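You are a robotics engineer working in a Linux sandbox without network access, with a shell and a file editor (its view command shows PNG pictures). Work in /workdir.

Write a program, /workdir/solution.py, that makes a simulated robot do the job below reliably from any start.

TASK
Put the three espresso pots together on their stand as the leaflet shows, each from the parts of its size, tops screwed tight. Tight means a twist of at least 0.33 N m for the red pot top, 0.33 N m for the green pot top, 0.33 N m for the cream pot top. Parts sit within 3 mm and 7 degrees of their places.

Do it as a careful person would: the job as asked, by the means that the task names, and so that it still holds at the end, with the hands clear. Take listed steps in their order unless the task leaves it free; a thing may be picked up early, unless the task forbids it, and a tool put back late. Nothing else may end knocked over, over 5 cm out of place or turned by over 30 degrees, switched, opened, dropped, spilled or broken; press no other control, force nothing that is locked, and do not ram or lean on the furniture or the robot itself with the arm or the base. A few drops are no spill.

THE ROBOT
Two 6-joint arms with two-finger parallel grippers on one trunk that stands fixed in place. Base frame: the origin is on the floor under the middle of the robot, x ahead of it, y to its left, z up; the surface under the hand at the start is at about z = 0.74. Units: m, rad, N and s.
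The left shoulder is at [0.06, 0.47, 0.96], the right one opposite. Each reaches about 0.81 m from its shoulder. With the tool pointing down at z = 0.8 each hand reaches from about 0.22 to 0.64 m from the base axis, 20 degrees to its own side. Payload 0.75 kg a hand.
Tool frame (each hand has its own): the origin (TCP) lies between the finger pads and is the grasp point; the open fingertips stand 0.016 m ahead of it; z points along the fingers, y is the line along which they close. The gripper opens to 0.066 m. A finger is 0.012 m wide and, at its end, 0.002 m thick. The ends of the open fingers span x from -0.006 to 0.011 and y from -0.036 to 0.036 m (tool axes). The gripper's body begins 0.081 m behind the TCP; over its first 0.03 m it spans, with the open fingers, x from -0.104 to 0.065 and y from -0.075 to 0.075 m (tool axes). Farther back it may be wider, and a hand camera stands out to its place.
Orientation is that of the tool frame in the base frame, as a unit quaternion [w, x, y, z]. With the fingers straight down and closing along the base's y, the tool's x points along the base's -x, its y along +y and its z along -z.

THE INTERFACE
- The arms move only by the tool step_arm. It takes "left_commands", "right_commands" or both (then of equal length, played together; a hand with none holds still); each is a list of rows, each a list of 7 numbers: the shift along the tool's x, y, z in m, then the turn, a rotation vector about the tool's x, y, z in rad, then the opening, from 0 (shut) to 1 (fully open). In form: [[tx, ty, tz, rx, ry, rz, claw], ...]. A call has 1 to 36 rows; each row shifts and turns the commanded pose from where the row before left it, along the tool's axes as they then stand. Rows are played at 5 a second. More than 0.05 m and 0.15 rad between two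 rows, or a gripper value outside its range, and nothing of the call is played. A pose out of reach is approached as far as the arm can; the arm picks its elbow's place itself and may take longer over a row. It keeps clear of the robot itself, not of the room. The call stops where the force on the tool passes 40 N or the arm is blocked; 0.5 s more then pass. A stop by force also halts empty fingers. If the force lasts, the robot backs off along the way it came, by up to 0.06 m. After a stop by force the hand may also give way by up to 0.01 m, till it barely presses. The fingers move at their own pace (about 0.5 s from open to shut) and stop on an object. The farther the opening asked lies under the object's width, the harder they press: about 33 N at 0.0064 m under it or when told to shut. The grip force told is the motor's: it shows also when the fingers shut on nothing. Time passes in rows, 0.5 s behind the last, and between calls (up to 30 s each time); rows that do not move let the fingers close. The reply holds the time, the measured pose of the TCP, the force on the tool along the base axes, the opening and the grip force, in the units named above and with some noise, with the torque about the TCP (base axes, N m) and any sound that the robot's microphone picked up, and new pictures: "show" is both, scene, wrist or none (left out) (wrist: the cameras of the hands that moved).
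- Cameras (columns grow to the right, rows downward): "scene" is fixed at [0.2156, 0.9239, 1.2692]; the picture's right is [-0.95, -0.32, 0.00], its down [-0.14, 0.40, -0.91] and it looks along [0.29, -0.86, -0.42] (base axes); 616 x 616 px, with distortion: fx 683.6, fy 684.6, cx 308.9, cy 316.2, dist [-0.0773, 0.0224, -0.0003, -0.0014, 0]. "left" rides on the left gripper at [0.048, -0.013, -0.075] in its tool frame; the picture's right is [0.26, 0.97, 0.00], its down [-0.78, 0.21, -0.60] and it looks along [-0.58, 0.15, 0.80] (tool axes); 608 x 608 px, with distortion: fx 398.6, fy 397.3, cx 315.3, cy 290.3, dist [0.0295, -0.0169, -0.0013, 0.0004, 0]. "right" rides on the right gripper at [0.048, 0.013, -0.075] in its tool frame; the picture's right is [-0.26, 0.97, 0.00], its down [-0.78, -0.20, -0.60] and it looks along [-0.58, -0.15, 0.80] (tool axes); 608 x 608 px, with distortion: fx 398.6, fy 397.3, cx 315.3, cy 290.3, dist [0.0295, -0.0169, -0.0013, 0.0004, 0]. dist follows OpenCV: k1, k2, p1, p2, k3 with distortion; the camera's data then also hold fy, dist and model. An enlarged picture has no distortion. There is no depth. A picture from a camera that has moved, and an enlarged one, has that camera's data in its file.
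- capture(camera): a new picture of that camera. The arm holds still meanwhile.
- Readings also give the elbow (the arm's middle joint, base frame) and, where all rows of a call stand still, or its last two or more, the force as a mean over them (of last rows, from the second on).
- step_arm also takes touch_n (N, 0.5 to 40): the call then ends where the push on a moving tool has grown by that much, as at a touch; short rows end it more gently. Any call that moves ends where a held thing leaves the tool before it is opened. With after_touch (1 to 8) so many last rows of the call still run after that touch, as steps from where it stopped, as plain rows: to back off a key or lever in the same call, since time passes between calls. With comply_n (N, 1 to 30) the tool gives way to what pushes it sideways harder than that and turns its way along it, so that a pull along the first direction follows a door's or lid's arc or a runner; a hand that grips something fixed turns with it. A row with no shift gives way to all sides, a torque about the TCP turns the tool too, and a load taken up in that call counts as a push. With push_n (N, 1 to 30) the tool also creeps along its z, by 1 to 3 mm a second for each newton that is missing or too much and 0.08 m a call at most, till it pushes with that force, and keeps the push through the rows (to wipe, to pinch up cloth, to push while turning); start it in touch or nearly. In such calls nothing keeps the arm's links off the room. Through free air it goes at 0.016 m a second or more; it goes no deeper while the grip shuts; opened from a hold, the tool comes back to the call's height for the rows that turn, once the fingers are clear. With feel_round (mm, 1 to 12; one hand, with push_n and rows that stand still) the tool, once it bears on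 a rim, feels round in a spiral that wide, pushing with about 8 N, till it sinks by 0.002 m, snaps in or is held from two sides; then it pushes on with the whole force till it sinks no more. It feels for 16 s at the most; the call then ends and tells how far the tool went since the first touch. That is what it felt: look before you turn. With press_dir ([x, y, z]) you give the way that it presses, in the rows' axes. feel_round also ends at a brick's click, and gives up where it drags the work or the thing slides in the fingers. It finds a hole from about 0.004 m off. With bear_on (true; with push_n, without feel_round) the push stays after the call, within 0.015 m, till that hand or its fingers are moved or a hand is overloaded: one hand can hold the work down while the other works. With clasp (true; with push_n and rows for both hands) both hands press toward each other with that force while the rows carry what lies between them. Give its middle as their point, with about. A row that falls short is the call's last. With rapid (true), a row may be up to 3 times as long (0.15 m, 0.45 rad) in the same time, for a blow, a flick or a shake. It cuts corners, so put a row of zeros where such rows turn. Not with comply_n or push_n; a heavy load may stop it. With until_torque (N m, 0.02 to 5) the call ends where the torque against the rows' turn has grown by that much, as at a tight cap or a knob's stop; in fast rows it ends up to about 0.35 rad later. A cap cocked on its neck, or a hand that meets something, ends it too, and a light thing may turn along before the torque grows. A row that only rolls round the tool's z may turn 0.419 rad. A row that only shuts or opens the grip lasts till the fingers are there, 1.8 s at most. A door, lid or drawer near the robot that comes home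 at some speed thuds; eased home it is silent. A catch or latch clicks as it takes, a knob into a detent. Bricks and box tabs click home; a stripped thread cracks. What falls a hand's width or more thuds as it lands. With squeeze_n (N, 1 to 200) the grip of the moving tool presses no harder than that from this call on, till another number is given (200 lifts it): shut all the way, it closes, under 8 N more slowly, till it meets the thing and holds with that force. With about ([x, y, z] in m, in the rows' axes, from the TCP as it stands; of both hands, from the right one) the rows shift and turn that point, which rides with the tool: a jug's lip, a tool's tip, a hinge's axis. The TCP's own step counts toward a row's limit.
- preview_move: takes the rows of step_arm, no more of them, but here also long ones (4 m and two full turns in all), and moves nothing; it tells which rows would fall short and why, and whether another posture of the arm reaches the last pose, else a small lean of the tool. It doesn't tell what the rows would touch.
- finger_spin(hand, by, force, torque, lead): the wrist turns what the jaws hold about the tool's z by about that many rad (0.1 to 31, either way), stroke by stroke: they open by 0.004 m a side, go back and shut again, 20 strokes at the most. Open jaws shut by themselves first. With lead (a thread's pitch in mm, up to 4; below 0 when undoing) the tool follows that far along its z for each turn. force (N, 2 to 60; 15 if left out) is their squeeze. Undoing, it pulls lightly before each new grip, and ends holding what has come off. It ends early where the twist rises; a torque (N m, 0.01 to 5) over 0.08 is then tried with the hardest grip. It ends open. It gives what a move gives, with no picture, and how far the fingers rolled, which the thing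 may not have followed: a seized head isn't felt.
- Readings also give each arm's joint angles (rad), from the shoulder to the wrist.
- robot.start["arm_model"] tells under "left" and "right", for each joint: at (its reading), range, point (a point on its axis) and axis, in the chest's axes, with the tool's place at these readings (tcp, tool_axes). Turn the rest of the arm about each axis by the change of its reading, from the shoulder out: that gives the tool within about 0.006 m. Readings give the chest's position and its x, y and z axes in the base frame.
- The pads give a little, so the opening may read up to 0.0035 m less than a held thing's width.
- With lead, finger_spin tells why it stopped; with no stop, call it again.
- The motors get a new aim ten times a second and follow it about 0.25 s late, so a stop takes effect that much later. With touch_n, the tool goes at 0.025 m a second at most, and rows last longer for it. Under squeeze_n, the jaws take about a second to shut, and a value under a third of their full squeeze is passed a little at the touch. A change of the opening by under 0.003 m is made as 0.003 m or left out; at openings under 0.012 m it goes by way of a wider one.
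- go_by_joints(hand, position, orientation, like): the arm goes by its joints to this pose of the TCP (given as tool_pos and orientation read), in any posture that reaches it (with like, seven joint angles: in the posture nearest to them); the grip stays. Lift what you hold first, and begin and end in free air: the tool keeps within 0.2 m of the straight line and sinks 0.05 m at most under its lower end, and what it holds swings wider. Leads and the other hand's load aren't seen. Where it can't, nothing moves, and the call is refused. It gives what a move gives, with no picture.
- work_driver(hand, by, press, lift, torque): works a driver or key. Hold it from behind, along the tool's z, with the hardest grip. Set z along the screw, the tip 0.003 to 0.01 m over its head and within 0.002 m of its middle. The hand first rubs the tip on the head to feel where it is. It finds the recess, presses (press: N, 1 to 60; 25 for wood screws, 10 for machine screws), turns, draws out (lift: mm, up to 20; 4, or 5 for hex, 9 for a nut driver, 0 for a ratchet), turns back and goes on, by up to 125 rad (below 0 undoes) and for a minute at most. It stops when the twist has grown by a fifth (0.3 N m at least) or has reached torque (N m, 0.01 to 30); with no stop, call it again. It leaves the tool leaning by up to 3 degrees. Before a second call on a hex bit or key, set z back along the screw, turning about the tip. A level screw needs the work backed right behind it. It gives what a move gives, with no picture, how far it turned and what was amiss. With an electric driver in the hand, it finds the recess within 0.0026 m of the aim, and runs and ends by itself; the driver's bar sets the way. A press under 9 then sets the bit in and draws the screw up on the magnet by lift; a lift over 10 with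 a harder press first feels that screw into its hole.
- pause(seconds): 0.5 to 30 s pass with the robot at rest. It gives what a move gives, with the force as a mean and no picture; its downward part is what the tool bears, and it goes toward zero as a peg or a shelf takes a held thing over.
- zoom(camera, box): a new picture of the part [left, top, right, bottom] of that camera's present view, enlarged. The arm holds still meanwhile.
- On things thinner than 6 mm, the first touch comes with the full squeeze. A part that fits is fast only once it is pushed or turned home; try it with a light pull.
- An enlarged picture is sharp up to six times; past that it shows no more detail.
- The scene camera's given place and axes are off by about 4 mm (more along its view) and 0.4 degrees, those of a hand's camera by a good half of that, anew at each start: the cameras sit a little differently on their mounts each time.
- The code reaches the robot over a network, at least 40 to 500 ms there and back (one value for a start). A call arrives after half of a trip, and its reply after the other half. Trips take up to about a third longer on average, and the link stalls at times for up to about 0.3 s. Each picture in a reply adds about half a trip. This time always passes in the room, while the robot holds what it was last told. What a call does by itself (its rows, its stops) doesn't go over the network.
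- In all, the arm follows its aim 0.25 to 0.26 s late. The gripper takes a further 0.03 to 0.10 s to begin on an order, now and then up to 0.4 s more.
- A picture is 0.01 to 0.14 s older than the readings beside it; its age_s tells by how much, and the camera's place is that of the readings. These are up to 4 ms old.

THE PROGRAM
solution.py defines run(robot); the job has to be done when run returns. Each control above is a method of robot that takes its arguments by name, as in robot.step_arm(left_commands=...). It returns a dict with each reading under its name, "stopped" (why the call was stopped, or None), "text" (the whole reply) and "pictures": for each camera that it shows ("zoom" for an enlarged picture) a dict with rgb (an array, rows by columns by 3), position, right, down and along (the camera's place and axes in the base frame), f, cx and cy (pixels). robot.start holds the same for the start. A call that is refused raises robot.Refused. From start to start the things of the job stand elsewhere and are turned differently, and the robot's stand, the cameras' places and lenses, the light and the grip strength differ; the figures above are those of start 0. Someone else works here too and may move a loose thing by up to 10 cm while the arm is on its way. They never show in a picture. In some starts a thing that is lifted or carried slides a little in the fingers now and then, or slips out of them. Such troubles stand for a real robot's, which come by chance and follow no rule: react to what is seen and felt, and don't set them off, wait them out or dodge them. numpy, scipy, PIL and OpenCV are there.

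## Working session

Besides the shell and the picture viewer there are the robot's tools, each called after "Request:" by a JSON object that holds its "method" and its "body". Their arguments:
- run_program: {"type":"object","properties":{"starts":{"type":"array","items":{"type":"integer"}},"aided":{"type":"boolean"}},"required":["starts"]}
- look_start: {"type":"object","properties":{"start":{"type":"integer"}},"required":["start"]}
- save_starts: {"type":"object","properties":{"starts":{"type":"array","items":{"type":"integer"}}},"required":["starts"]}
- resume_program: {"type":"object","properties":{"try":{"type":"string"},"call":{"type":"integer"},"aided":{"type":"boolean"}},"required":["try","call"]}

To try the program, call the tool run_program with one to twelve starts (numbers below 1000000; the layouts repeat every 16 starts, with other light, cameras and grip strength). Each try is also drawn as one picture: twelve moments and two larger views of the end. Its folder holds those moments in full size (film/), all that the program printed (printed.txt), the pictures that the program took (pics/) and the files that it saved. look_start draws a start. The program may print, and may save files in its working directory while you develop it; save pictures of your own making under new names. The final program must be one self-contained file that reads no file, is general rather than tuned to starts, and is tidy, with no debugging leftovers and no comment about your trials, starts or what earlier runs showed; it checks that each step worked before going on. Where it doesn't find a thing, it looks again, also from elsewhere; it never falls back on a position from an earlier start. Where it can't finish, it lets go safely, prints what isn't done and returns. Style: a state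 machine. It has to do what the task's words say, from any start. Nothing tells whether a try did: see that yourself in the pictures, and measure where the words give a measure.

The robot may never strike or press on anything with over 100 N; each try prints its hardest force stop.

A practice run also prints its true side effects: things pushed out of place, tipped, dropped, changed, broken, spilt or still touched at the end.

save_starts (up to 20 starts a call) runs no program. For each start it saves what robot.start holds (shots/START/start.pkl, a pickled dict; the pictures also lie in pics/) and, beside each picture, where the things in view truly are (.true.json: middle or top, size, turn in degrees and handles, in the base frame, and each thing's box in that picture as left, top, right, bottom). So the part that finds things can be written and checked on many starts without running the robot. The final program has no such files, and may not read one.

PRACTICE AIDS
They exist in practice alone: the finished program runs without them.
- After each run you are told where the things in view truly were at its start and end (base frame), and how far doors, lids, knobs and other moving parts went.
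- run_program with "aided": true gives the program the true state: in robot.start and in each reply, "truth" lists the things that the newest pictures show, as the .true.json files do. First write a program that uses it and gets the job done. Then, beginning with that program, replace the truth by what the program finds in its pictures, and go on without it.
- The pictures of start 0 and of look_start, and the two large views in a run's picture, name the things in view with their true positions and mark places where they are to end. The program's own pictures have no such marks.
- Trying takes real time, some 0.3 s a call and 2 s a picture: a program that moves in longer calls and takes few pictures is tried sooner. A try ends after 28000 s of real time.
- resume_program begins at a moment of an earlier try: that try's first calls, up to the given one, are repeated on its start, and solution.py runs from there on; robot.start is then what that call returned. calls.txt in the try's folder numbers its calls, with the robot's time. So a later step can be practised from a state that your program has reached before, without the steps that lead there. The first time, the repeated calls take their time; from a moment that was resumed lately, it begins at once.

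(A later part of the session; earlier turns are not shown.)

```bash
cd /workdir; cat src/45_search.py src/50_hand.py src/60_plan.py
```

```text
# ---------------------------------------------------------------- searching the table

class Plan:
    """A view redrawn as seen from straight above, where every level circle is a circle again."""

    SIZE, STEP = 512, 1.25 * MM
    WAVES = 2 * np.pi * (np.fft.fftfreq(SIZE, STEP)[None] + 1j * np.fft.fftfreq(SIZE, STEP)[:, None])
    WAVE_NUMBERS = np.linspace(0, np.abs(WAVES).max(), 2000)
    WAVE_INDEX = np.searchsorted(WAVE_NUMBERS, np.abs(WAVES[:, :SIZE // 2 + 1]) * 0.9999)

    def __init__(self, view, middle=None):
        self.view, self.eye = view, view.eye
        if middle is None:
            middle = view.eye + view.pose[:3, 2] * 0.85 * (TABLE - view.eye[2]) / view.pose[2, 2]
        self.corner = np.array(middle[:2]) - self.STEP * self.SIZE / 2
        x, y = np.meshgrid(*(self.corner[:, None] + self.STEP * np.arange(self.SIZE)))
        pixels = view.project(np.stack([x, y, 0 * x + TABLE], -1))
        picture = view.sample(pixels)
        self.shown = cv2.erode(view.shows(pixels).astype(np.float32), np.ones((5, 5)))
        slope = cv2.Sobel(picture, -1, 1, 0) + 1j * cv2.Sobel(picture, -1, 0, 1)
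        field = (slope ** 2).mean(2) * self.shown
        contrast = np.sqrt(np.abs(field)) + 1e-6
        faint = 4 * np.median(contrast[self.shown > 0]) + 8 if self.shown.any() else 1
        self.edges = field / contrast ** 2 * np.tanh(contrast / faint)
        blur = np.exp(-0.5 * (0.8 * MM * np.abs(self.WAVES)) ** 2 - 2j * np.angle(self.WAVES))
        self.spectrum = fft.rfft2(-fft.ifft2(fft.fft2(self.edges) * blur).real.astype(np.float32))

    def onto(self, area, picture, height):
        """A picture in this plan's pixels, carried over to the area's grid for things at a height."""
        gain = (self.eye[2] - TABLE) / (self.eye[2] - height)
        start = (self.eye[:2] + (area.corner - self.eye[:2]) * gain - self.corner) / self.STEP
        matrix = np.c_[np.eye(2) * gain * area.STEP / self.STEP, start]
        return cv2.warpAffine(picture, matrix, area.size, flags=cv2.INTER_LINEAR | cv2.WARP_INVERSE_MAP)

    def circles(self, area, radius, height):
        """How well a level circle is seen round each point of the area, from 0 to 1."""
        radius = radius * (self.eye[2] - TABLE) / (self.eye[2] - height)
        ring = special.jv(2, self.WAVE_NUMBERS * radius).astype(np.float32)[self.WAVE_INDEX]
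        return self.onto(area, fft.irfft2(self.spectrum * ring), height)

    def clutter(self, area, height):
        """How much there is round each point of the area of edges that run in all directions."""
        total, real, imaginary = (cv2.GaussianBlur(layer.astype(np.float32), (0, 0), 11 * MM / self.STEP)
                                  for layer in (np.abs(self.edges), self.edges.real, self.edges.imag))
        return self.onto(area, total - np.hypot(real, imaginary), height)


class Area:
    """A grid on a part of the table."""

    STEP = 1.5 * MM

    def __init__(self, low, high):
        self.corner = np.array(low[:2], float)
        self.size = tuple(((high[:2] - self.corner) / self.STEP).astype(int).tolist())

    def clear(self, score, parts):
        """Wipes out the score where these parts are."""
        for part in parts:
            place = (apply(part.pose, part.middle)[:2] - self.corner) / self.STEP
            cv2.circle(score, place.astype(int).tolist(), int((part.shape.radius + 8 * MM) / self.STEP), 0, -1)
        return score

    def peaks(self, score, count, apart=15 * MM):
        """The places of the highest peaks, each with its index into the score."""
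        width = 2 * int(apart / self.STEP) + 1
        rows, columns = np.nonzero((score == cv2.dilate(score, np.ones((width, width)))) & (score > 0.02))
        order = np.argsort(-score[rows, columns])[:count]
        return [(self.corner + self.STEP * np.array([c, r]), (r, c)) for r, c in zip(rows[order], columns[order])]


def find_stand(view, middle):
    """The fit of the stand, searched by its three rings round a point of the table; None if it isn't seen."""
    plan, area = Plan(view, middle), Area(middle - 0.3, middle + 0.3)
    rings = [sum(plan.circles(area, ring.radius - inset, TABLE + Stand.DECK + Ring.TOP - MM) for inset in (0, Ring.WALL))
             for ring in Stand.RINGS]
    rings = [cv2.GaussianBlur(np.maximum(ring, 0) ** 0.5, (0, 0), 1.0) for ring in rings]
    yaws = np.arange(0, 360, 2) * DEG
    best, best_yaw = np.zeros((2,) + rings[0].shape, np.float32)
    for yaw in yaws:
        seats = Stand.SEATS[:, :2] @ turn(Z, yaw)[:2, :2].T / area.STEP
        score = sum(cv2.warpAffine(ring, np.c_[np.eye(2), -seat], area.size) for ring, seat in zip(rings, seats))
        best_yaw[score > best] = yaw
        best = np.maximum(best, score)
    fits = [Fit(Stand(), shift(*place, TABLE) @ turn(Z, best_yaw[index]), [0.01, 0.01, 0.003, 0.005, 0.005, 0.05], [view],
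                np.array([6, 5, 4, 3, 3]) * MM) for place, index in area.peaks(best, 4, 5 * MM)]
    return max((fit for fit in fits if fit.support > 0.3), key=lambda fit: fit.support, default=None)


def best_views(part, pose, views, count):
    """The views that show most of the part, from the nearest."""
    points = apply(pose, part.shape.rings[:60:5, :3])
    shown = [view.shows(view.project(points)).mean() for view in views]
    worth = [share ** 2 * view.scale(pose[:3, 3]) * unit(view.eye - pose[:3, 3])[2] for share, view in zip(shown, views)]
    return [views[k] for k in np.argsort(worth)[::-1][:count] if shown[k] > 0.25]


def spun(part, pose, view, reach, hiders=()):
    """The pose slid, and turned about the part's axis, to where the view shows the part best."""
    spins = np.arange(-2, 2) * np.pi / 20 if part.shape.faceted[1] else [0]
    return max((slid(part.shape, pose @ turn(Z, spin), [view], reach, hiders) for spin in spins), key=lambda s: s[1])[0]


def judged(part, pose, views, hiders=(), reach=7 * MM):
    """The part's pose near this one, and by how much the views bear it out more than a find needs."""
    fits, colours = [], [np.zeros((0, 3))]
    for view in best_views(part, pose, views, 3):
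        fits.append(Fit(part.shape, spun(part, pose, view, reach, hiders), [0.006, 0.006, 0.004, 0.08, 0.08, 0.3], [view],
                        np.array([4, 3, 2, 1.5]) * MM, hiders))
        pixels = view.project(apply(fits[-1].pose, part.patch()))
        colours.append(view.sample(pixels)[view.shows(pixels)])
    colours = np.vstack(colours)
    if not len(colours):
        return pose, -1.0
    hits = np.array([fit.support * (fit.count + 10) for fit in fits])
    support = hits.sum() / (sum(fit.count for fit in fits) + 10 * len(fits))
    return fits[hits.argmax()].pose, support * part.likeness(colours, pose) - part.LEAST + 0.04 * lying(pose)


def leant(part, pose, angle=12 * DEG):
    """The pose tipped each way about the part's rim, as when it stands on the edge of a board."""
    pivots = pose @ shift(z=part.shape.rims[0][1] * MM) @ turn(Z, np.arange(6) * np.pi / 3)
    return pivots @ turn(Y, angle) @ inverse(pivots) @ pose


def near(parts, pose, distance=0.12):
    return [part for part in parts if length(part.pose[:2, 3] - pose[:2, 3]) < distance]


class Search:
    """A search for parts in some views of an area."""

    def __init__(self, views, area):
        self.views, self.area, self.plans = views, area, [Plan(view) for view in views]

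    def pooled(self, scores, height):
        shown = sum(plan.onto(self.area, plan.shown, height) for plan in self.plans)
        return np.sqrt(sum(np.maximum(score, 0) ** 2 for score in scores) / (1 + shown))

    def judge(self, part, poses, known):
        return sorted((judged(part, pose, self.views, near(known, pose)) for pose in poses), key=lambda find: -find[1])

    def standing(self, part, known):
        """Finds at the places where the part's rims seem to show."""
        rims = [(radius * MM * (0.97 if part.shape.is_faceted(z * MM) else 1), z * MM) for radius, z, *_ in part.shape.rims[:2]]
        levels = TABLE + np.array(part.LIFTS) * MM
        scores = np.array([self.pooled((sum(plan.circles(self.area, radius, level + z) for radius, z in rims)
                                        for plan in self.plans), level + rims[0][1]) for level in levels])
        finds = self.judge(part, [shift(*place, levels[scores[:, row, column].argmax()]) for place, (row, column)
                                  in self.area.peaks(self.area.clear(scores.max(0), known), 16)], known)
        doubtful = [pose for pose, merit in finds[:2] if part.shape.faceted[1] and -0.15 < merit and finds[0][1] < 0.25]
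        return finds + [find for pose in doubtful for find in self.judge(part, leant(part, pose), known)]

    def toppled(self, part, known):
        """Finds of the part, not upright, at the places where something is unaccounted for."""
        level, found = TABLE + 20 * MM, []
        score = self.area.clear(self.pooled((plan.clutter(self.area, level) for plan in self.plans), level), known)
        for place, _ in self.area.peaks(score, 16, 20 * MM):
            for resting in part.restings():
                poses = shift(*place, TABLE + 2 * MM) @ turn(Z, np.arange(24) * np.pi / 12) @ resting
                for view in best_views(part, poses[0], self.views, 2):
                    found += sorted((slid(part.shape, pose, [view], 20 * MM) for pose in poses), key=lambda s: -s[1])[:2]
        return self.judge(part, [pose for pose, _ in sorted(found, key=lambda s: -s[1])[:16]], known)

    def find(self, wanted, known):
        """Gives a pose to each wanted part that is seen, the surest first. Returns the others."""
        wanted, known = list(wanted), list(known)
        for method in (self.standing, self.toppled):
            finds = [(merit, part, pose) for part in wanted for pose, merit in method(part, known)]
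            for merit, part, pose in sorted(finds, key=lambda find: -find[0]):
                if merit > 0 and part in wanted and not any(part.clashes(pose, other) for other in known):
                    part.pose = part.oriented(part.levelled(pose), best_views(part, pose, self.views, 3))
                    wanted.remove(part)
                    known.append(part)
        return wanted


def find_leaflet(views, stand):
    """The leaflet's pose behind the stand; None if it isn't seen."""
    poses = shift(0.71, stand[1, 3], TABLE) @ turn(Z, np.arange(-20, 21, 4) * DEG)
    start = max((slid(Leaflet(), pose, views, 0.13) for pose in poses), key=lambda s: s[1])[0]
    fit = Fit(Leaflet(), start, [0.02, 0.02, 0.002, 0.005, 0.005, 0.1], views, np.array([10, 7, 5, 3, 2]) * MM)
    return fit.pose if fit.support > 0.5 else None


def redness(view, points):
    """How red the view is at those of the points that it shows."""
    pixels = view.project(points)
    colours = view.sample(pixels)[view.shows(pixels)] + 1
    return np.log(colours[:, 0] / colours[:, 1])


def bare_spots(views):
    """Places on the bare table, which is greener than the boards on it; the easiest to reach first."""
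    places = np.array(sorted(itertools.product(np.arange(0.31, 0.66, 0.02), np.arange(-0.5, 0.51, 0.02), [TABLE]),
                             key=lambda place: abs(place[Y]) + 0.5 * abs(place[X] - 0.4)))
    limits = {hand: 0.08 + np.percentile(np.hstack([redness(view, places) for view in views if view.hand is hand]), 15)
              for hand in {view.hand for view in views}}
    patch = np.vstack([ring_edge(radius * MM, 0, count=radius)[:, :3] for radius in (6, 14, 22, 30, 38, 46)])
    found = []
    for place in places:
        steepest = sorted(views, key=lambda view: length(view.eye[:2] - place[:2]))[:6]
        greens = [redness(view, place + patch) < limits[view.hand] for view in steepest]
        shares = [green.mean() for green in greens if len(green) > 0.9 * len(patch)]
        found += [shift(*place)] if shares and min(shares) > 0.97 else []
    return found


# ---------------------------------------------------------------- close looks

FINE = np.array([2.5, 1.5, 1, 0.6, 0.5]) * MM


def examined(part, view, hiders=()):
    """The best fit of a loose part round where it is thought to be."""
    def best(poses):
        return max((Fit(part.shape, spun(part, pose, view, 14 * MM, hiders), [0.005, 0.005, 0.004, 0.08, 0.08, 0.3], [view],
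                        FINE, hiders) for pose in poses), key=lambda fit: fit.support)

    if lying(part.pose):
        middle = shift(*apply(part.pose, part.middle))
        return best(middle @ turn(Z, np.arange(24) * np.pi / 12) @ inverse(middle) @ part.pose)
    fit = best(shift(z=rise * MM) @ part.pose for rise in (0, -5, 5, 10))
    if fit.support < 0.7:
        fit = max(fit, best(leant(part, part.levelled(fit.pose))), key=lambda fit: fit.support)
    return fit


def held_fit(part, view, tool):
    """The best fit of a part in the fingers, where it may have slid or swung."""
    def best(poses, reaches):
        return max((Fit(part.held_shape, pose, part.PLAY, [view], reaches, axes=tool[:3, :3]) for pose in poses),
                   key=lambda fit: fit.support)

    pads = tool @ shift(*Fingers.TIP) @ shift(z=-part.bite)
    fit = max(best([part.pose], FINE[2:]), best([part.pose], np.r_[3 * MM, FINE]), key=lambda fit: fit.support)
    if fit.support < part.LEAST + 0.1:
        moves = [shift(x * MM, 0, z * MM) @ turn(Y, swing * DEG)
                 for x, z, swing in itertools.product((-4, 0, 4), (0, 4), (-24, -12, 0, 12, 24))]
        other = best(pads @ np.array(moves) @ inverse(pads) @ part.pose, FINE)
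        fit = other if other.support > fit.support + 0.05 else fit
    return fit


def seat_fit(seat, view, hiders, reach=4 * MM):
    """The fit of something that stands firm and level, and is known to a few millimetres."""
    starts = seat.pose, slid(seat.shape, seat.pose, [view], reach, hiders)[0]
    return max((Fit(seat.shape, seat.pose, [0.005, 0.005, 0.0005, 0.002, 0.002, 0.05], [view], FINE[1:], hiders, start)
                for start in starts), key=lambda fit: fit.support)


def placed_fit(part, view, hiders):
    """The fit of a part that was just put in its place: level, unless it clearly rides on an edge."""
    level = seat_fit(Body(part.shape, spun(part, part.pose, view, 3 * MM, hiders)), view, hiders)
    raised = shift(z=2 * MM) @ part.pose
    starts = [level.pose] + [spun(part, pose, view, 5 * MM, hiders) for pose in leant(part, raised, 5 * DEG)]
    free = max((Fit(part.shape, start, [0.004, 0.004, 0.002, 0.06, 0.06, 0.2], [view], FINE[1:], hiders) for start in starts),
               key=lambda fit: fit.support)
    return level if level.support > 0.88 * free.support else free


# ---------------------------------------------------------------- an arm with its camera

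class Hand(Arm):
    """An arm that looks with its camera."""

    def __init__(self, robot, side):
        super().__init__(robot, side)
        self.lens = robot.start["pictures"][side]
        self.sightings, self.parked = [], False
        self.load, self.load_pose = None, None
< truncated lines 274-285 >
...ra=self.side, box=box)["pictures"]["zoom"]
        return self.view_of(picture)

    def view_of(self, picture):
        view = View(picture, self.pose() @ self.mount)
        view.hand, view.joints = self, self.q.copy()
        view.cover([apply(self.pose(), hull) for hull in Fingers(self.opening).hulls()])
        return view

    def points(self):
        """Points of the fingers and of what they hold, in the tool frame."""
        held = [apply(self.load_pose, self.load.points())] if self.load else []
        return np.vstack([Fingers(self.claw * FULL_OPENING if self.claw else self.opening).points()] + held)

    def find_mount(self, picture):
        """Corrects the camera's place on the gripper by where it sees the fingers. True if it saw them well."""
        fingers, view = Fingers(self.opening), View(picture, self.mount)
        start = slid(fingers, np.eye(4), [view], 12 * MM)[0]
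        fit = Fit(fingers, np.eye(4), [4 * MM] * 3 + [0.003] * 3, [view],
                  np.array([5, 4, 3, 2, 1, 0.6]) * MM, start=start)
        if fit.support > 0.6:
            self.mount = inverse(fit.pose) @ self.mount
        return fit.support > 0.6

    def facing(self, target, distance, orientation):
        """The tool pose in this orientation that has the target between the fingertips in the picture."""
        eye = self.mount[:3, 3]
        pose = orientation.copy()
        pose[:3, 3] = target - orientation[:3, :3] @ (eye + distance * unit(Fingers.TIP + [6 * MM, 0, 0] - eye))
        return pose

    def heading_to(self, point):
        return np.arctan2(point[1] - self.shoulder[1], point[0] - self.shoulder[0])


class Calibration:
    """The errors of both arms, and the stand's place, from sightings of the stand."""

    OFFSETS = [12, 12, 12, 40, 40, 40]
    FLEX = [10] * 6
    BASE = [10, 5, 2, 3, 3, 1]
    MOUNT = [0.5, 0.3, 0.4, 1.5, 2, 1]
    SPREAD = np.array([OFFSETS, FLEX, BASE, MOUNT]) * 1e-3
    USUAL_FLEX = np.array([0, -5, -8, -6, 4, 0]) * 1e-3

    def __init__(self, hands, stand):
        self.hands, self.stand, self.first = hands, stand, stand
        self.mounts = [hand.mount for hand in hands]
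        self.values = np.zeros(3 + 24 * len(hands))

    def add(self, view, fit):
        """Notes where the stand was relative to the camera, and how sure that is."""
        axes = np.kron(np.eye(2), view.pose[:3, :3])
        doubt = np.linalg.inv(fit.information + np.eye(6)) + np.diag([0.4 * MM] * 3 + [0.0015] * 3) ** 2
        weight = np.linalg.cholesky(np.linalg.inv(axes.T @ doubt @ axes)).T
        view.hand.sightings.append((view.joints, inverse(view.pose) @ fit.pose, weight))

    def adopt(self, values):
        self.values = values
        self.stand = nudged(self.first, np.array([values[0], values[1], 0, 0, 0, values[2] * 4]) * 0.03)
        for hand, mount, own in zip(self.hands, self.mounts, values[3:].reshape(-1, 4, 6) * self.SPREAD):
            hand.offsets, hand.flex = own[0], own[1] + self.USUAL_FLEX
            hand.base = nudged(shift(*hand.shoulder), own[2]) @ shift(*-hand.shoulder)
            hand.mount = nudged(np.eye(4), own[3]) @ mount

    def misses(self, values):
        self.adopt(values)
        found = [values]
        for hand in self.hands:
            if hand.sightings:
                joints, seen, weights = map(np.array, zip(*hand.sightings))
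                expected = inverse(hand.pose(joints) @ hand.mount) @ self.stand
                twist = Rotation.from_matrix(seen[:, :3, :3] @ np.swapaxes(expected[:, :3, :3], 1, 2)).as_rotvec()
                found.append((weights @ np.c_[seen[:, :3, 3] - expected[:, :3, 3], twist][..., None]).ravel())
        return np.concatenate(found)

    def solve(self):
        values = self.values
        for width in (100, 5, 3, 3):
            misses = self.misses(values)
            slope = np.stack([self.misses(values + step) - misses for step in np.eye(len(values)) * 1e-5], 1) / 1e-5
            weights = np.where(np.arange(len(misses)) < len(values), 1, 1 / (1 + (misses / width) ** 2))
            values = values - np.linalg.solve(slope.T @ (slope * weights[:, None]), slope.T @ (weights * misses))
        self.adopt(values)


# ---------------------------------------------------------------- planning

Transfer = namedtuple("Transfer", "cost hand grasp place final")
Strokes = namedtuple("Strokes", "cost hand heading lean half")


def box_points(*spans):
    """Points on the faces of a box given in mm."""
    axes = [np.linspace(low, high, int((high - low) / 28) + 2) for low, high in spans]
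    return np.array([point for point in itertools.product(*axes) if any(map(tuple.__contains__, spans, point))]) * MM


class Room:
    """Where everything is, and how well a hand can work there."""

    WALL, TALLEST, DETOUR = 0.88, TABLE + 85 * MM, 1.8
    BODY = np.vstack([box_points((-24, 30), (-76, 76), (-104, -72)), box_points((45, 65), (-26, 26), (-92, -67)),
                      box_points((-110, -45), (-30, 30), (-142, -92)), box_points((-38, 36), (-38, 38), (-220, -125))])

    def __init__(self):
        self.stand, self.seats, self.leaflet, self.bare = None, [], None, []
        self.parts = {(kind, size): kind(size) for kind in STEPS + (Cup,) for size in range(3)}

    def known(self, *without):
        return [part for part in self.parts.values() if part.pose is not None and part not in without]

    def pot(self, size):
        """The parts of a pot that are in their places, from the bottom up."""
        return [self.parts[kind, size] for kind in STEPS if self.parts[kind, size].placed]

    def set_stand(self, pose):
        self.stand = pose
        self.seats = [Body(ring, pose @ shift(*seat)) for ring, seat in zip(Stand.RINGS, Stand.SEATS)]

    def seat_of(self, part):
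        return self.parts[part.RESTS_ON, part.size] if part.RESTS_ON else self.seats[part.size]

    def place_of(self, part):
        """Where a part belongs: upright, on the axis of what takes it."""
        seat = self.seat_of(part)
        return shift(*apply(seat.pose, [0, 0, seat.shape.height])) @ shift(z=part.level) @ turn(Z, yaw_of(seat.pose))

    def clearance(self, points, without=()):
        """The least distance from each set of points to the wall, the leaflet and the parts."""
        least = (self.WALL - points[..., X]).min(-1)
        if self.leaflet is not None:
            x, y, z = np.moveaxis(apply(inverse(self.leaflet @ Leaflet.FACE), points), -1, 0)
            least = np.minimum(least, np.max([-x, np.abs(y) - Leaflet.HALF_WIDTH, z - Leaflet.HEIGHT], 0).min(-1))
        for part in self.known(*without):
            close = (length(points - part.pose[:3, 3]) < 0.14).any(-1)
            if close.any():
                least[close] = np.minimum(least[close], part.distance(points[close]).min(-1))
        return least

    def hand_clearance(self, poses, opening, touched=(), floor=BOARD):
        """The clearance of a hand at each pose. The fingers may be near the touched parts and the floor."""
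        fingers, body = apply(poses, Fingers(opening).points()), apply(poses, self.BODY)
        least = np.min([self.clearance(fingers, touched) + 3 * MM, self.clearance(body), body[..., Z].min(-1) - BOARD], 0)
        return np.where(fingers[..., Z].min(-1) < floor, -1, least)

    def effort(self, hand, poses, opening, touched=(), floor=BOARD):
        """How awkward each pose is for a hand: stretched, near a joint's end, or near things. Infinite if impossible."""
        q = hand.joints(np.stack([poses, shift(z=30 * MM) @ poses]))
        margin, cost = hand.margin(q).min(0), np.full(len(poses), np.inf)
        able = margin > 0.04
        if able.any():
            gap = self.hand_clearance(poses[able], opening, touched, floor)
            cost[able] = (3 * np.maximum(1.3 - q[0, able, 2], 0) ** 2 + 2 * np.maximum(0.25 - margin[able], 0)
                          + 0.03 * length(q[0, able, 3::2]) + 0.02 * length((q[0, able] - hand.q)[:, 3::2])
                          + np.where(gap > 4 * MM, np.maximum(1 - gap / (16 * MM), 0), np.inf))
        return cost

    def taking(self, hand, part, pose, grasps):
        """The effort of each grasp (in the part's frame) of a part at a pose."""
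        touched = [part] + [other for other in self.pot(part.size) if length(other.pose[:2, 3] - pose[:2, 3]) < 20 * MM]
        return self.effort(hand, pose @ grasps, part.width + 14 * MM, touched, min(part.lowest(pose) - 2 * MM, BOARD + 8 * MM))

    def putting(self, hand, part, place, grasp, spins):
        """The least effort of bringing a part, held by a grasp, to a place, and the place turned accordingly."""
        places = place @ turn(Z, spins)
        cost = self.taking(hand, part, place, turn(Z, spins) @ grasp)
        return cost.min(), places[cost.argmin()]

    def transfer(self, hand, part, pose, place, final, spins):
        """The easiest way for a hand to take a part from a pose to a place."""
        best, weight = Transfer(np.inf, hand, None, None, final), 1.5 if final else 1
        for pitch in sorted(part.PITCHES, key=abs):
            awkward = part.AWKWARD * pitch ** 2 + 0.2 * max(-pitch, 0)
            for grasps in part.grasps(pitch) if awkward < best.cost else ():
                cost = awkward + self.taking(hand, part, pose, grasps)
                if cost.min() < best.cost:
                    further, turned = self.putting(hand, part, place, grasps[cost.argmin()], spins)
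                    if cost.min() + weight * further < best.cost:
                        best = Transfer(cost.min() + weight * further, hand, grasps[cost.argmin()], turned, final)
        return best

    def spots(self, part):
        """Free places, on the stand's deck or the bare table, at which a part can be set down on its way."""
        rings = np.array([ring.radius for ring in Stand.RINGS])
        found = [self.stand @ shift(*spot) for spot in Stand.SPOTS
                 if not lying(part.pose) and (length(Stand.SEATS - spot) - rings).min() > part.shape.radius + 2 * MM]
        found = [pose for pose in found if not near(self.known(part), pose, 60 * MM)]
        for pose in self.bare:
            if len(found) < 8 and all(length(pose[:2, 3] - other[:2, 3]) > 0.07 for other in found):
                found += [] if near(self.known(part), pose, 0.11) else [pose]
        return found

    def route(self, hands, part):
        """The next transfer of a part: to its place or, where that is much easier, to a spot for a new grip."""
        place = self.place_of(part)
        best = min((self.transfer(hand, part, part.pose, place, True, part.SPINS) for hand in hands), key=lambda way: way.cost)
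        stops = [(spot, part.SPINS) for spot in self.spots(part)]
        if lying(part.pose):
            stops += [(spot @ turn(Z, spin) @ part.restings()[0], [0]) for spot, _ in stops[:4] for spin in SPINS[::2]]
        for stop, spins in stops if best.cost > self.DETOUR + 0.5 else ():
            way = min((self.transfer(hand, part, part.pose, stop, False, spins) for hand in hands), key=lambda way: way.cost)
            for hand in hands if way.cost + self.DETOUR < best.cost else ():
                cost = way.cost + self.DETOUR + self.transfer(hand, part, way.place, place, True, part.SPINS).cost
                best = way._replace(cost=cost) if cost < best.cost else best
        return best

    def strokes(self, hands, top):
        """The easiest way to turn a top with the fingers spread inside its rim."""
        ways = []
        for hand, lean, aside in itertools.product(hands, np.arange(0, 0.9, 0.05), (0, -0.2, 0.2)):
            way = Strokes(0, hand, hand.heading_to(top.pose[:3, 3]) + aside, lean, np.clip(0.2 / (lean + 0.01), 0.42, 0.9))
            cost = self.effort(hand, top.spread(way, np.linspace(-1, 1, 5)), top.span, self.pot(top.size))
            ways.append(way._replace(cost=cost.max() + 0.6 * lean ** 2 + abs(aside)))
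        return min(ways, key=lambda way: way.cost)

    def pinch(self, hand, boiler, way):
        """The easiest tool pose for a pinch of a boiler's neck that closes along a way."""
        found = []
        for pitch in np.arange(-4, 10) / 10:
            poses = shift(z=5.5 * MM) @ boiler.pose @ boiler.grasps(pitch)[0]
            cost = self.effort(hand, poses, FULL_OPENING, self.pot(boiler.size))
            cost += pitch ** 2 + 4 * (1 - np.abs(poses[:, :2, Y] @ way))
            found.append((cost.min(), poses[cost.argmin()]))
        return min(found, key=lambda one: one[0])[1]

    def vantage(self, hand, pose, thing, hiders=()):
        """A tool pose a little above this one, from which the camera sees much of a thing."""
        offsets = np.array(list(itertools.product((-50, -25, 0, 25, 50), (-50, -25, 0, 25, 50), (20, 45, 70)))) * MM
        poses = np.array([shift(*offset) for offset in offsets]) @ pose
        points = np.vstack([hand.points(), self.BODY])
        gaps = np.minimum(*(self.clearance(apply(ends, points), [hand.load]) for ends in (poses, (poses + pose) / 2)))
        able = (hand.margin(hand.joints(poses)) > 0.02) & (gaps > min(gaps.max(), 8 * MM) - MM)
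        view, best, most = hand.view_of(hand.lens), shift(z=20 * MM) @ pose, 0
        for tool, offset in zip(poses[able], offsets[able]):
            view.pose = tool @ hand.mount
            load = [Body(hand.load.shape, tool @ hand.load_pose)] if hand.load else []
            slant = length(unit(view.eye - apply(thing.pose, [0, 0, thing.shape.height]))[:2])
            worth = len(Outline(thing.shape, thing.pose, view, load + list(hiders)).local)
            worth *= (1 - 3 * length(offset)) * min(1, 0.5 + slant)
            best, most = (tool, worth) if worth > most else (best, most)
        return best

    def path(self, hand, pose):
        """The lowest joint path to a pose that keeps clear of what is known, and above what may be unknown."""
        shares = np.linspace(0, 1, 41)[:, None]
        line = hand.q + (hand.joints(pose) - hand.q) * np.clip(1.4 * shares - 0.2, 0, 1)
        hump = np.clip(4 * np.minimum(shares, 1 - shares), 0, 1)
        points, best, least = np.vstack([hand.points(), self.BODY]), None, np.inf
        for lift, fold in sorted(itertools.product((0, 0.05, 0.1, 0.15, 0.2, 0.3, 0.4, 0.55, 0.7), (0, 0.25, 0.5)), key=sum):
            path = np.clip(line + hump * [0, -lift - fold / 2, fold, 0, -fold / 2, 0], *JOINT_RANGE)
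            poses = hand.pose(path)
            swept, tools = apply(poses, points), poses[:, :3, 3]
            gaps = np.stack([self.clearance(swept, [hand.load]), swept[..., Z].min(-1) - self.TALLEST])
            wanted = np.minimum(*(gaps[:, [end]] - 2 * MM + 0.3 * length(tools - tools[end]) for end in (0, -1)))
            lack = (np.minimum(wanted, (15 if hand.load else 35) * MM) - gaps).max()
            best, least = (path, lack) if lack < least else (best, least)
            if least <= 0:
                break
        return np.vstack([hand.q, best])
```

```bash
cd /workdir; cat src/70_job.py
```

```text
# ---------------------------------------------------------------- the job

def sighting_pose(hand, target, distance, heading, lean, twist=np.eye(4)):
    """A tool pose that faces a target, leant no more than it needs to be; None if there is none."""
    for more in np.arange(0, 1.15, 0.05):
        pose = hand.facing(target, distance, tool_down(heading, lean + more) @ twist)
        pose[Z, 3] = max(pose[Z, 3], TABLE + 0.13)
        if hand.margin(hand.joints(pose)) > 0.1:
            return pose
    return None


def way_out(pose):
    """The way nearest to straight up along which open fingers leave what is between them."""
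    return unit(np.array([0, 0, 1.0]) - pose[Z, Y] * pose[:3, Y])


class Job:
    """The state machine. Each state is a method that does one step, checks it, and names the next state."""

    PATIENCE = 8
    SIGHTINGS = [(0.33, 0, 0, 0), (0.25, 0.1, -1, 0), (0.22, 0.4, -2.2, 0), (0.22, 0.35, 0, 0.3), (0.22, 0.8, 0, 0),
                 (0.22, 0.35, 0, -0.3), (0.25, 0.1, 1, 0), (0.22, 0.4, 2.2, 0)]
    SURVEY = np.array([(0.32, 0.08), (0.32, 0.3), (0.32, 0.54), (0.48, 0.44), (0.48, 0.18), (0.62, 0.08), (0.62, 0.32),
                       (0.62, 0.56), (0.76, 0.44), (0.76, 0.2)])
    CORNERS = np.array([(0.255, -0.72), (0.86, 0.66)])
    THREAD_PITCH, THREAD_DEPTH, TIGHT = 2.5 * MM, 5 * MM, 0.33

    def __init__(self, robot):
        self.robot, self.room = robot, Room()
        self.hands = [Hand(robot, side) for side in ("left", "right")]
        self.steps = [self.room.parts[kind, size] for kind in STEPS for size in range(3)]
        self.state, self.setbacks = "calibrate", 0
        self.hand, self.part, self.way = self.hands[0], None, None
        self.looks, self.origin, self.span, self.inside = 0, None, 0.0, False

    def step(self):
        try:
            self.state = getattr(self, self.state)()
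        except (Trouble, self.robot.Refused) as trouble:
            print(f"In state {self.state}: {trouble}")
            (self.part or self).setbacks += 1
            self.state = {"recover": "finish", "finish": None}.get(self.state, "recover")

    # ------------------------------------------------------------ helpers

    def park(self, hand):
        if not hand.parked:
            hand.open_to(FULL_OPENING)
            hand.follow(self.room.path(hand, shift(0.3, -0.47 * hand.mirror, 1.03) @ tool_down(0)))
            hand.parked = True

    def travel(self, hand, pose):
        """Takes a hand through free air to a pose, with the other one out of its way."""
        self.park(self.hands[hand is self.hands[0]])
        self.hand, hand.parked = hand, False
        hand.follow(self.room.path(hand, pose), speed=0.65 if hand.load else 1, rest=1)

    def overlook(self, places, distance, aside=0.0):
        """Views from above of some places on the table, each by the hand on that side."""
        views = []
        for place in sorted(places, key=lambda place: (place[Y] < 0) != (self.hand.side == "right")):
            hand, target = self.hands[int(place[Y] < 0)], np.r_[place[:2], TABLE]
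            pose = sighting_pose(hand, target, distance, 0.6 * hand.heading_to(target) + aside * hand.mirror, -0.25)
            if pose is not None:
                hand.open_to(FULL_OPENING)
                self.travel(hand, pose)
                views.append(hand.look())
        return views

    def search(self, views, low, high):
        """Looks in the views for all parts that have no pose."""
        for view in views:
            view.cover([apply(self.room.leaflet, Leaflet.CORNERS)])
        wanted = [part for part in self.room.parts.values() if part.pose is None and (part in self.steps or not self.part)]
        area = Area(np.maximum(low, self.CORNERS[0]), np.minimum(high, self.CORNERS[1]))
        Search(views, area).find(wanted, self.room.known())

    def look_at(self, part):
        return self.hand.look(apply(part.pose, [0, 0, part.shape.height * 0.6]), part.shape.radius + 28 * MM)

    def examine(self, part, view):
        """Measures a loose part anew. False if it isn't there."""
        fit = examined(part, view, near(self.room.known(part), part.pose, 70 * MM))
        found = fit.support > part.LEAST - 0.05 and part.lowest(fit.pose) > TABLE - 7 * MM
        if found:
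            part.pose = part.oriented(fit.pose, [view])
        return found

    def hiders(self, thing):
        return near(self.room.known(thing), thing.pose, 0.2)

    def measure_seat(self):
        """Measures what takes the part anew, and with it the rest of that pot."""
        seat, pot = self.room.seat_of(self.part), self.room.pot(self.part.size)
        view = self.look_at(seat)
        for reach in (4 * MM, 12 * MM):
            fit = seat_fit(seat, view, self.hiders(seat), reach)
            if fit.support > 0.35:
                move = fit.pose @ inverse(seat.pose)
                for thing in {seat, *pot}:
                    thing.pose = move @ thing.pose
                return
        raise Trouble(f"the place of the {self.part.name} is not seen")

    def measure_load(self, least=0.0):
        """Measures how the part lies in the fingers; a change under the least is left out."""
        hand, part = self.hand, self.part
        part.pose = hand.pose() @ hand.load_pose
        fit = held_fit(part, self.look_at(part), hand.pose())
        if fit.support < 0.25:
            raise Trouble(f"the {part.name} is not seen in the fingers")
        if length(apply(fit.pose, part.points()) - apply(part.pose, part.points())).mean() > least:
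            part.pose, hand.load_pose = fit.pose, inverse(hand.pose()) @ fit.pose

    def delivery(self):
        """The tool pose that has the held part at its place."""
        place = self.way.place
        if self.way.final:
            place = self.room.place_of(self.part)
            place = place @ turn(Z, self.part.SPINS[np.abs(wrapped(self.part.SPINS + yaw_of(place) - yaw_of(self.way.place))).argmin()])
        return place @ inverse(self.hand.load_pose)

    def reach(self, pose, point, height):
        """Brings the open fingers down round something from a height."""
        hand, above = self.hand, shift(*height * way_out(pose)) @ pose
        hand.glide(above, speed=0.4)
        hand.settle(above, point, across=1 * MM, along=2.5 * MM, tries=5)
        hand.glide(pose, speed=0.15)
        hand.settle(pose, point, across=1 * MM, along=0.8 * MM, tries=5)

    def shut(self, squeeze):
        """Shuts the fingers; a part that shifts between them as they close may stop the call."""
        try:
            self.hand.grip(0, squeeze_n=squeeze)
        except Trouble:
            self.hand.grip(0)

    def let_go(self):
        """Frees the fingers from what they are round or in, and lifts them off it."""
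        hand = self.hand
        hand.load = None
        hand.grip(max(self.span - 19 * MM, 14 * MM) if self.inside else max(hand.opening + 9 * MM, 13 * MM))
        hand.withdraw(30 * MM * way_out(hand.pose()), speed=0.3)
        self.inside = False

    def holds(self):
        return self.hand.opening > max(1.5 * MM, 0.5 * self.part.width)

    # ------------------------------------------------------------ getting to know the room

    def calibrate(self):
        """Finds the stand, and learns from sightings of it how the arms and cameras truly sit."""
        for hand in self.hands:
            hand.synchronise()
            self.park(hand)
            hand.find_mount(self.robot.capture(camera=hand.side)["pictures"][hand.side])
        middle, picture = np.array([0.5, 0, TABLE]), self.robot.capture(camera="scene")["pictures"]["scene"]
        fit = find_stand(View(picture, camera_pose(picture)), middle)
        fit = fit or next(filter(None, (find_stand(view, middle) for view in self.overlook([(0.5, 0.1), (0.5, -0.1)], 0.42))), None)
        if fit is None:
            raise Trouble("the stand is not seen")
        calibration = Calibration(self.hands, shift(*fit.pose[:2, 3], TABLE) @ turn(Z, yaw_of(fit.pose)))
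        for hand, (distance, lean, roll, side) in itertools.product(self.hands, self.SIGHTINGS):
            target = calibration.stand[:3, 3]
            pose = sighting_pose(hand, target, distance, hand.heading_to(target), lean, turn(X, side) @ turn(Z, roll))
            if pose is not None:
                self.travel(hand, pose)
                view = hand.look()
                start = slid(Stand(), calibration.stand, [view], 0.03 if hand.sightings else 0.06)[0]
                fit = Fit(Stand(), start, [0.02] * 3 + [0.06] * 3, [view], np.array([10, 7, 5, 3, 2, 1.5]) * MM)
                if fit.support > 0.45:
                    calibration.add(view, fit)
                    calibration.solve()
        if min(len(hand.sightings) for hand in self.hands) < 4:
            raise Trouble("the stand was not seen from enough sides")
        self.room.set_stand(calibration.stand)
        return "survey"

    def survey(self):
        """Looks over the whole table for the leaflet and the loose parts; again from elsewhere if one is missing."""
        room, views = self.room, []
        for part in self.steps:
            part.pose = part.pose if part.placed else None
        for offset, distance, aside in (((0, 0), 0.42, 0), ((0.03, 0.05), 0.36, 0.7)):
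            views += self.overlook([*(self.SURVEY + offset), *((self.SURVEY + offset) * [1, -1])], distance, aside)
            room.leaflet = find_leaflet(views, room.stand) if room.leaflet is None else room.leaflet
            if room.leaflet is not None:
                self.search(views, *self.CORNERS)
                if all(part.pose is not None for part in self.steps):
                    break
        if room.leaflet is None:
            raise Trouble("the leaflet is not seen")
        for size in range(3):
            cup, basket = room.parts[Cup, size], room.parts[Basket, size]
            if cup.pose is None and basket.pose is not None and not basket.placed and not lying(basket.pose):
                cup.pose = shift(*basket.pose[:2, 3], BOARD) if basket.pose[Z, 3] > TABLE + 5 * MM else None
        room.bare = bare_spots(views)
        return "choose"

    def locate(self):
        """Looks for a part round the place where it was last, and then everywhere."""
        place, self.part.pose = self.part.pose[:2, 3], None
        self.part.setbacks += 1
        views = self.overlook(place + np.array([(-0.06, 0), (0.03, 0.07), (0.03, -0.07)]), 0.33)
        if views:
            self.search(views, place - 0.2, place + 0.2)
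        return "choose"

    # ------------------------------------------------------------ moving a part

    def choose(self):
        """Takes the leaflet's next step, for the pots that have not been given up."""
        lost = {part.size for part in self.steps if part.setbacks > self.PATIENCE}
        due = [part for part in self.steps if part.size not in lost and not (part.placed and part.tight)]
        if not due:
            return "finish"
        self.part, self.looks = due[0], 0
        if self.part.pose is None:
            self.part.setbacks += self.PATIENCE // 2
            return "survey"
        if self.part.placed:
            return "enter"
        self.way = self.room.route(self.hands, self.part)
        if self.way.cost == np.inf:
            print(f"No hand can take the {self.part.name} where it is seen.")
            return "locate"
        return "approach"

    def approach(self):
        """Measures the part from close by, with the hand turned as it will take it."""
        part, hand = self.part, self.way.hand
        hand.open_to(part.width + 14 * MM)
        pose = part.pose @ self.way.grasp
        self.travel(hand, self.room.vantage(hand, shift(*part.over() * way_out(pose)) @ pose, part))
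        if not self.examine(part, self.look_at(part)):
            print(f"The {part.name} is not where it was.")
            return "locate"
        part.pose, self.looks = part.levelled(part.pose), self.looks + 1
        self.way = self.room.route(self.hands if self.looks < 3 else [hand], part)
        if self.way.cost == np.inf:
            raise Trouble(f"no hand can take the {part.name}")
        turned = length(between(hand.pose(), part.pose @ self.way.grasp)[3:])
        return "approach" if self.looks < 4 and (self.way.hand is not hand or turned > 0.4) else "take"

    def take(self):
        """Grips the part, checks its width, and lifts it."""
        part, hand = self.part, self.hand
        self.reach(part.pose @ self.way.grasp, Fingers.TIP, part.over())
        self.shut(part.SQUEEZE)
        if not self.holds() or abs(hand.opening - part.width) > 3.5 * MM:
            raise Trouble(f"the fingers did not close on the {part.name} as they should")
        pads = Fingers.TIP - [0, 0, part.bite]
        hand.load, hand.load_pose, self.origin = part, inverse(hand.pose()) @ part.pose, part.pose
        hand.load_pose[Y, 3] -= apply(hand.load_pose @ self.way.grasp, pads)[Y]
        lifts = np.array([shift(z=height * MM) for height in (20, 35, 50, 65, 80)])
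        gaps = self.room.clearance(apply(lifts @ hand.pose(), hand.points()), [part])
        hand.withdraw(lifts[np.argmax(gaps >= min(8 * MM, gaps.max())), :3, 3], speed=0.3)
        return "carry"

    def carry(self):
        """Brings the part over its place, and measures both from there."""
        part, hand, room = self.part, self.hand, self.room
        pose = shift(z=part.hover()) @ self.delivery()
        seat = room.seat_of(part)
        others = [other for other in room.pot(part.size) if other is not seat]
        self.travel(hand, room.vantage(hand, pose, seat, others) if self.way.final else shift(z=20 * MM) @ pose)
        if not self.holds():
            raise Trouble(f"the {part.name} has slipped out")
        self.measure_load()
        if self.way.final:
            self.measure_seat()
        return "lower"

    def lower(self):
        """Lines the part up over its place, lowers it as far as the fingers allow, and lets go."""
        part, hand = self.part, self.hand
        entry, stop = (part.ENTRY * MM, part.STOP * MM) if self.way.final else (4 * MM, -1 * MM)
        hand.glide(*(shift(z=height) @ self.delivery() for height in (part.hover(), entry + 3 * MM)), speed=0.3, rest=1)
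        self.measure_load(1 * MM)
        pose, point = self.delivery(), hand.load_pose[:3, 3]
        hand.settle(shift(z=entry) @ pose, point, across=0.45 * MM, along=(2 if stop < entry else 1.3) * MM, tries=10)
        if stop < entry:
            hand.sink(shift(z=stop) @ pose, point)
        part.pose = pose @ hand.load_pose
        self.let_go()
        return "verify" if self.way.final else "choose"

    def verify(self):
        """Checks that the part sits in its place."""
        part, hand, room = self.part, self.hand, self.room
        place = room.place_of(part)
        part.pose = shift(*place[:3, 3]) @ turn(Z, yaw_of(part.pose))
        self.travel(hand, room.vantage(hand, shift(z=-15 * MM) @ hand.pose(), part, room.pot(part.size)))
        view = self.look_at(part)
        fit = placed_fit(part, view, self.hiders(part))
        if fit.support > part.LEAST - 0.05:
            part.pose = part.oriented(fit.pose, [view])
        elif not self.examine(part, view):
            print(f"The {part.name} is not in its place.")
            return "locate"
        miss = part.pose[:3, 3] - place[:3, 3]
        twisted = len(part.SPINS) < len(SPINS) and abs(wrapped(yaw_of(part.pose) - yaw_of(place), np.pi / 5)) > 6 * DEG
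        if length(miss[:2]) < 3 * MM and miss[Z] < 2 * MM and tilt_of(part.pose) < 2.7 * DEG and not twisted:
            part.pose, part.placed = shift(z=-miss[Z]) @ part.levelled(part.pose), True
            return "choose"
        print(f"The {part.name} does not sit well.")
        part.setbacks += 1
        fits = room.parts[Boiler, part.size].width + length(miss[:2]) + 2 * MM < FULL_OPENING
        flat = isinstance(part, (Gasket, Disc)) and length(miss) < 8 * MM
        return "centre" if flat and fits and part.setbacks % 3 and part.setbacks <= self.PATIENCE else "choose"

    def centre(self):
        """Nudges a gasket or disc home, along its slope, by a light pinch of the boiler's neck."""
        hand, part, boiler = self.hand, self.part, self.room.parts[Boiler, self.part.size]
        miss = (part.pose - boiler.pose)[:2, 3]
        pose = self.room.pinch(hand, boiler, unit(part.pose[:2, Z] if tilt_of(part.pose) > 2 * DEG else miss))
        hand.open_to(FULL_OPENING)
        self.travel(hand, shift(z=35 * MM) @ pose)
        self.reach(shift(*miss / 2) @ pose, Fingers.TIP, 18 * MM)
        self.shut(6)
        self.let_go()
        return "verify"

    # ------------------------------------------------------------ screwing a top

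    def enter(self):
        """Puts the fingers into the top, and spreads them to feel its width."""
        top = self.part
        self.way = self.room.strokes(self.hands, top)
        if self.way.cost == np.inf:
            raise Trouble(f"no hand can turn the {top.name}")
        hand, hub = self.way.hand, top.hub(self.way.lean)
        hand.open_to(max(top.span - 20 * MM, 15 * MM))
        self.travel(hand, self.room.vantage(hand, shift(z=25 * MM) @ top.spread(self.way, 1), top))
        if not self.examine(top, self.look_at(top)):
            top.placed = False
            return "locate"
        top.pose = top.levelled(top.pose)
        self.inside, self.span = True, top.span
        self.reach(top.spread(self.way, 1), hub, 25 * MM)
        hand.grip(top.span + 8 * MM, rest=2, squeeze_n=200)
        self.span = hand.opening - 1 * MM
        return "stroke"

    def stroke(self):
        """Turns the top by one stroke while pressing the pot onto the stand, and feels the twist."""
        top, hand, way = self.part, self.hand, self.way
        hub, arc = top.hub(way.lean), hand.joints(top.spread(way, np.linspace(1, -1, 9)))
        hard = np.cumprod(top.rises()[::-1] > 0.12).sum()
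        push = min(22 + 3 * hard, 31) if hard or top.turned > 10 else 14
        hand.press(arc[0], hub, (0, 0, 4, 8), self.span - 2 * MM)
        hand.press(arc[0], hub, (12, push), self.span + 4 * MM)
        hand.follow(arc, speed=0.6, rest=1, point=hub, push=push)
        top.twists.append(hand.reply[hand.side + "_wrist_torque"][Z])
        hand.press(arc[-1], hub, (8, 0), self.span - 2 * MM)
        hand.grip(max(self.span - 19 * MM, 14 * MM), rest=1)
        if top.turned * self.THREAD_PITCH / (2 * np.pi) < self.THREAD_DEPTH:
            top.pose = shift(z=-way.half * self.THREAD_PITCH / np.pi) @ top.pose
        top.turned += 2 * way.half
        if (top.rises()[-3:] > self.TIGHT + 0.03).sum() >= 2 or hard > 6 + top.setbacks or top.turned > 22 + 6 * top.setbacks:
            return "leave"
        hand.follow(np.vstack([hand.q, arc[::-1]]), rest=1)
        hand.settle(top.spread(way, 1), hub, across=1 * MM, along=2 * MM, tries=2)
        return "stroke"

    def leave(self):
        """Takes the fingers out, and checks that the top has gone down its thread and is tight."""
        top, hand = self.part, self.hand
        self.let_go()
        self.travel(hand, self.room.vantage(hand, shift(z=-15 * MM) @ hand.pose(), top))
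        if not self.examine(top, self.look_at(top)):
            raise Trouble(f"the {top.name} is not seen")
        depth = self.room.place_of(top)[Z, 3] - top.pose[Z, 3]
        top.pose, top.tight = top.levelled(top.pose), depth > 2.5 * MM and top.rises()[-4:].max() > self.TIGHT
        if not top.tight:
            print(f"The {top.name} is not tight yet.")
            top.setbacks += 3
        return "choose"

    # ------------------------------------------------------------ setbacks, and the end

    def recover(self):
        """Frees the hand after a setback, keeping hold of a part if it still can go on with it."""
        hand, part = self.hand, self.part
        hand.read(self.robot.pause(seconds=1))
        hand.synchronise()
        if hand.load and self.holds():
            hand.withdraw([0, 0, 20 * MM])
            if part.setbacks > self.PATIENCE:
                self.way = self.way._replace(place=self.origin, final=False)
            if part.setbacks <= self.PATIENCE + 2:
                return "carry"
        if hand.load and not self.holds():
            part.pose, hand.load = hand.pose() @ hand.load_pose, None
            hand.withdraw([0, 0, 30 * MM])
            return "locate"
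        if part is None:
            return "finish" if self.setbacks > 2 else "calibrate" if self.room.stand is None else "survey"
        self.let_go()
        return "choose"

    def finish(self):
        """Takes the hands clear, and tells what is not done."""
        for part in self.steps:
            if not (part.placed and part.tight):
                print(f"Not done: the {part.name} is not {'tight' if part.placed else 'in its place'}.")
        for hand in sorted(self.hands, key=lambda hand: hand is not self.hand):
            self.park(hand)


def run(robot):
    job = Job(robot)
    while job.state:
        job.step()
```

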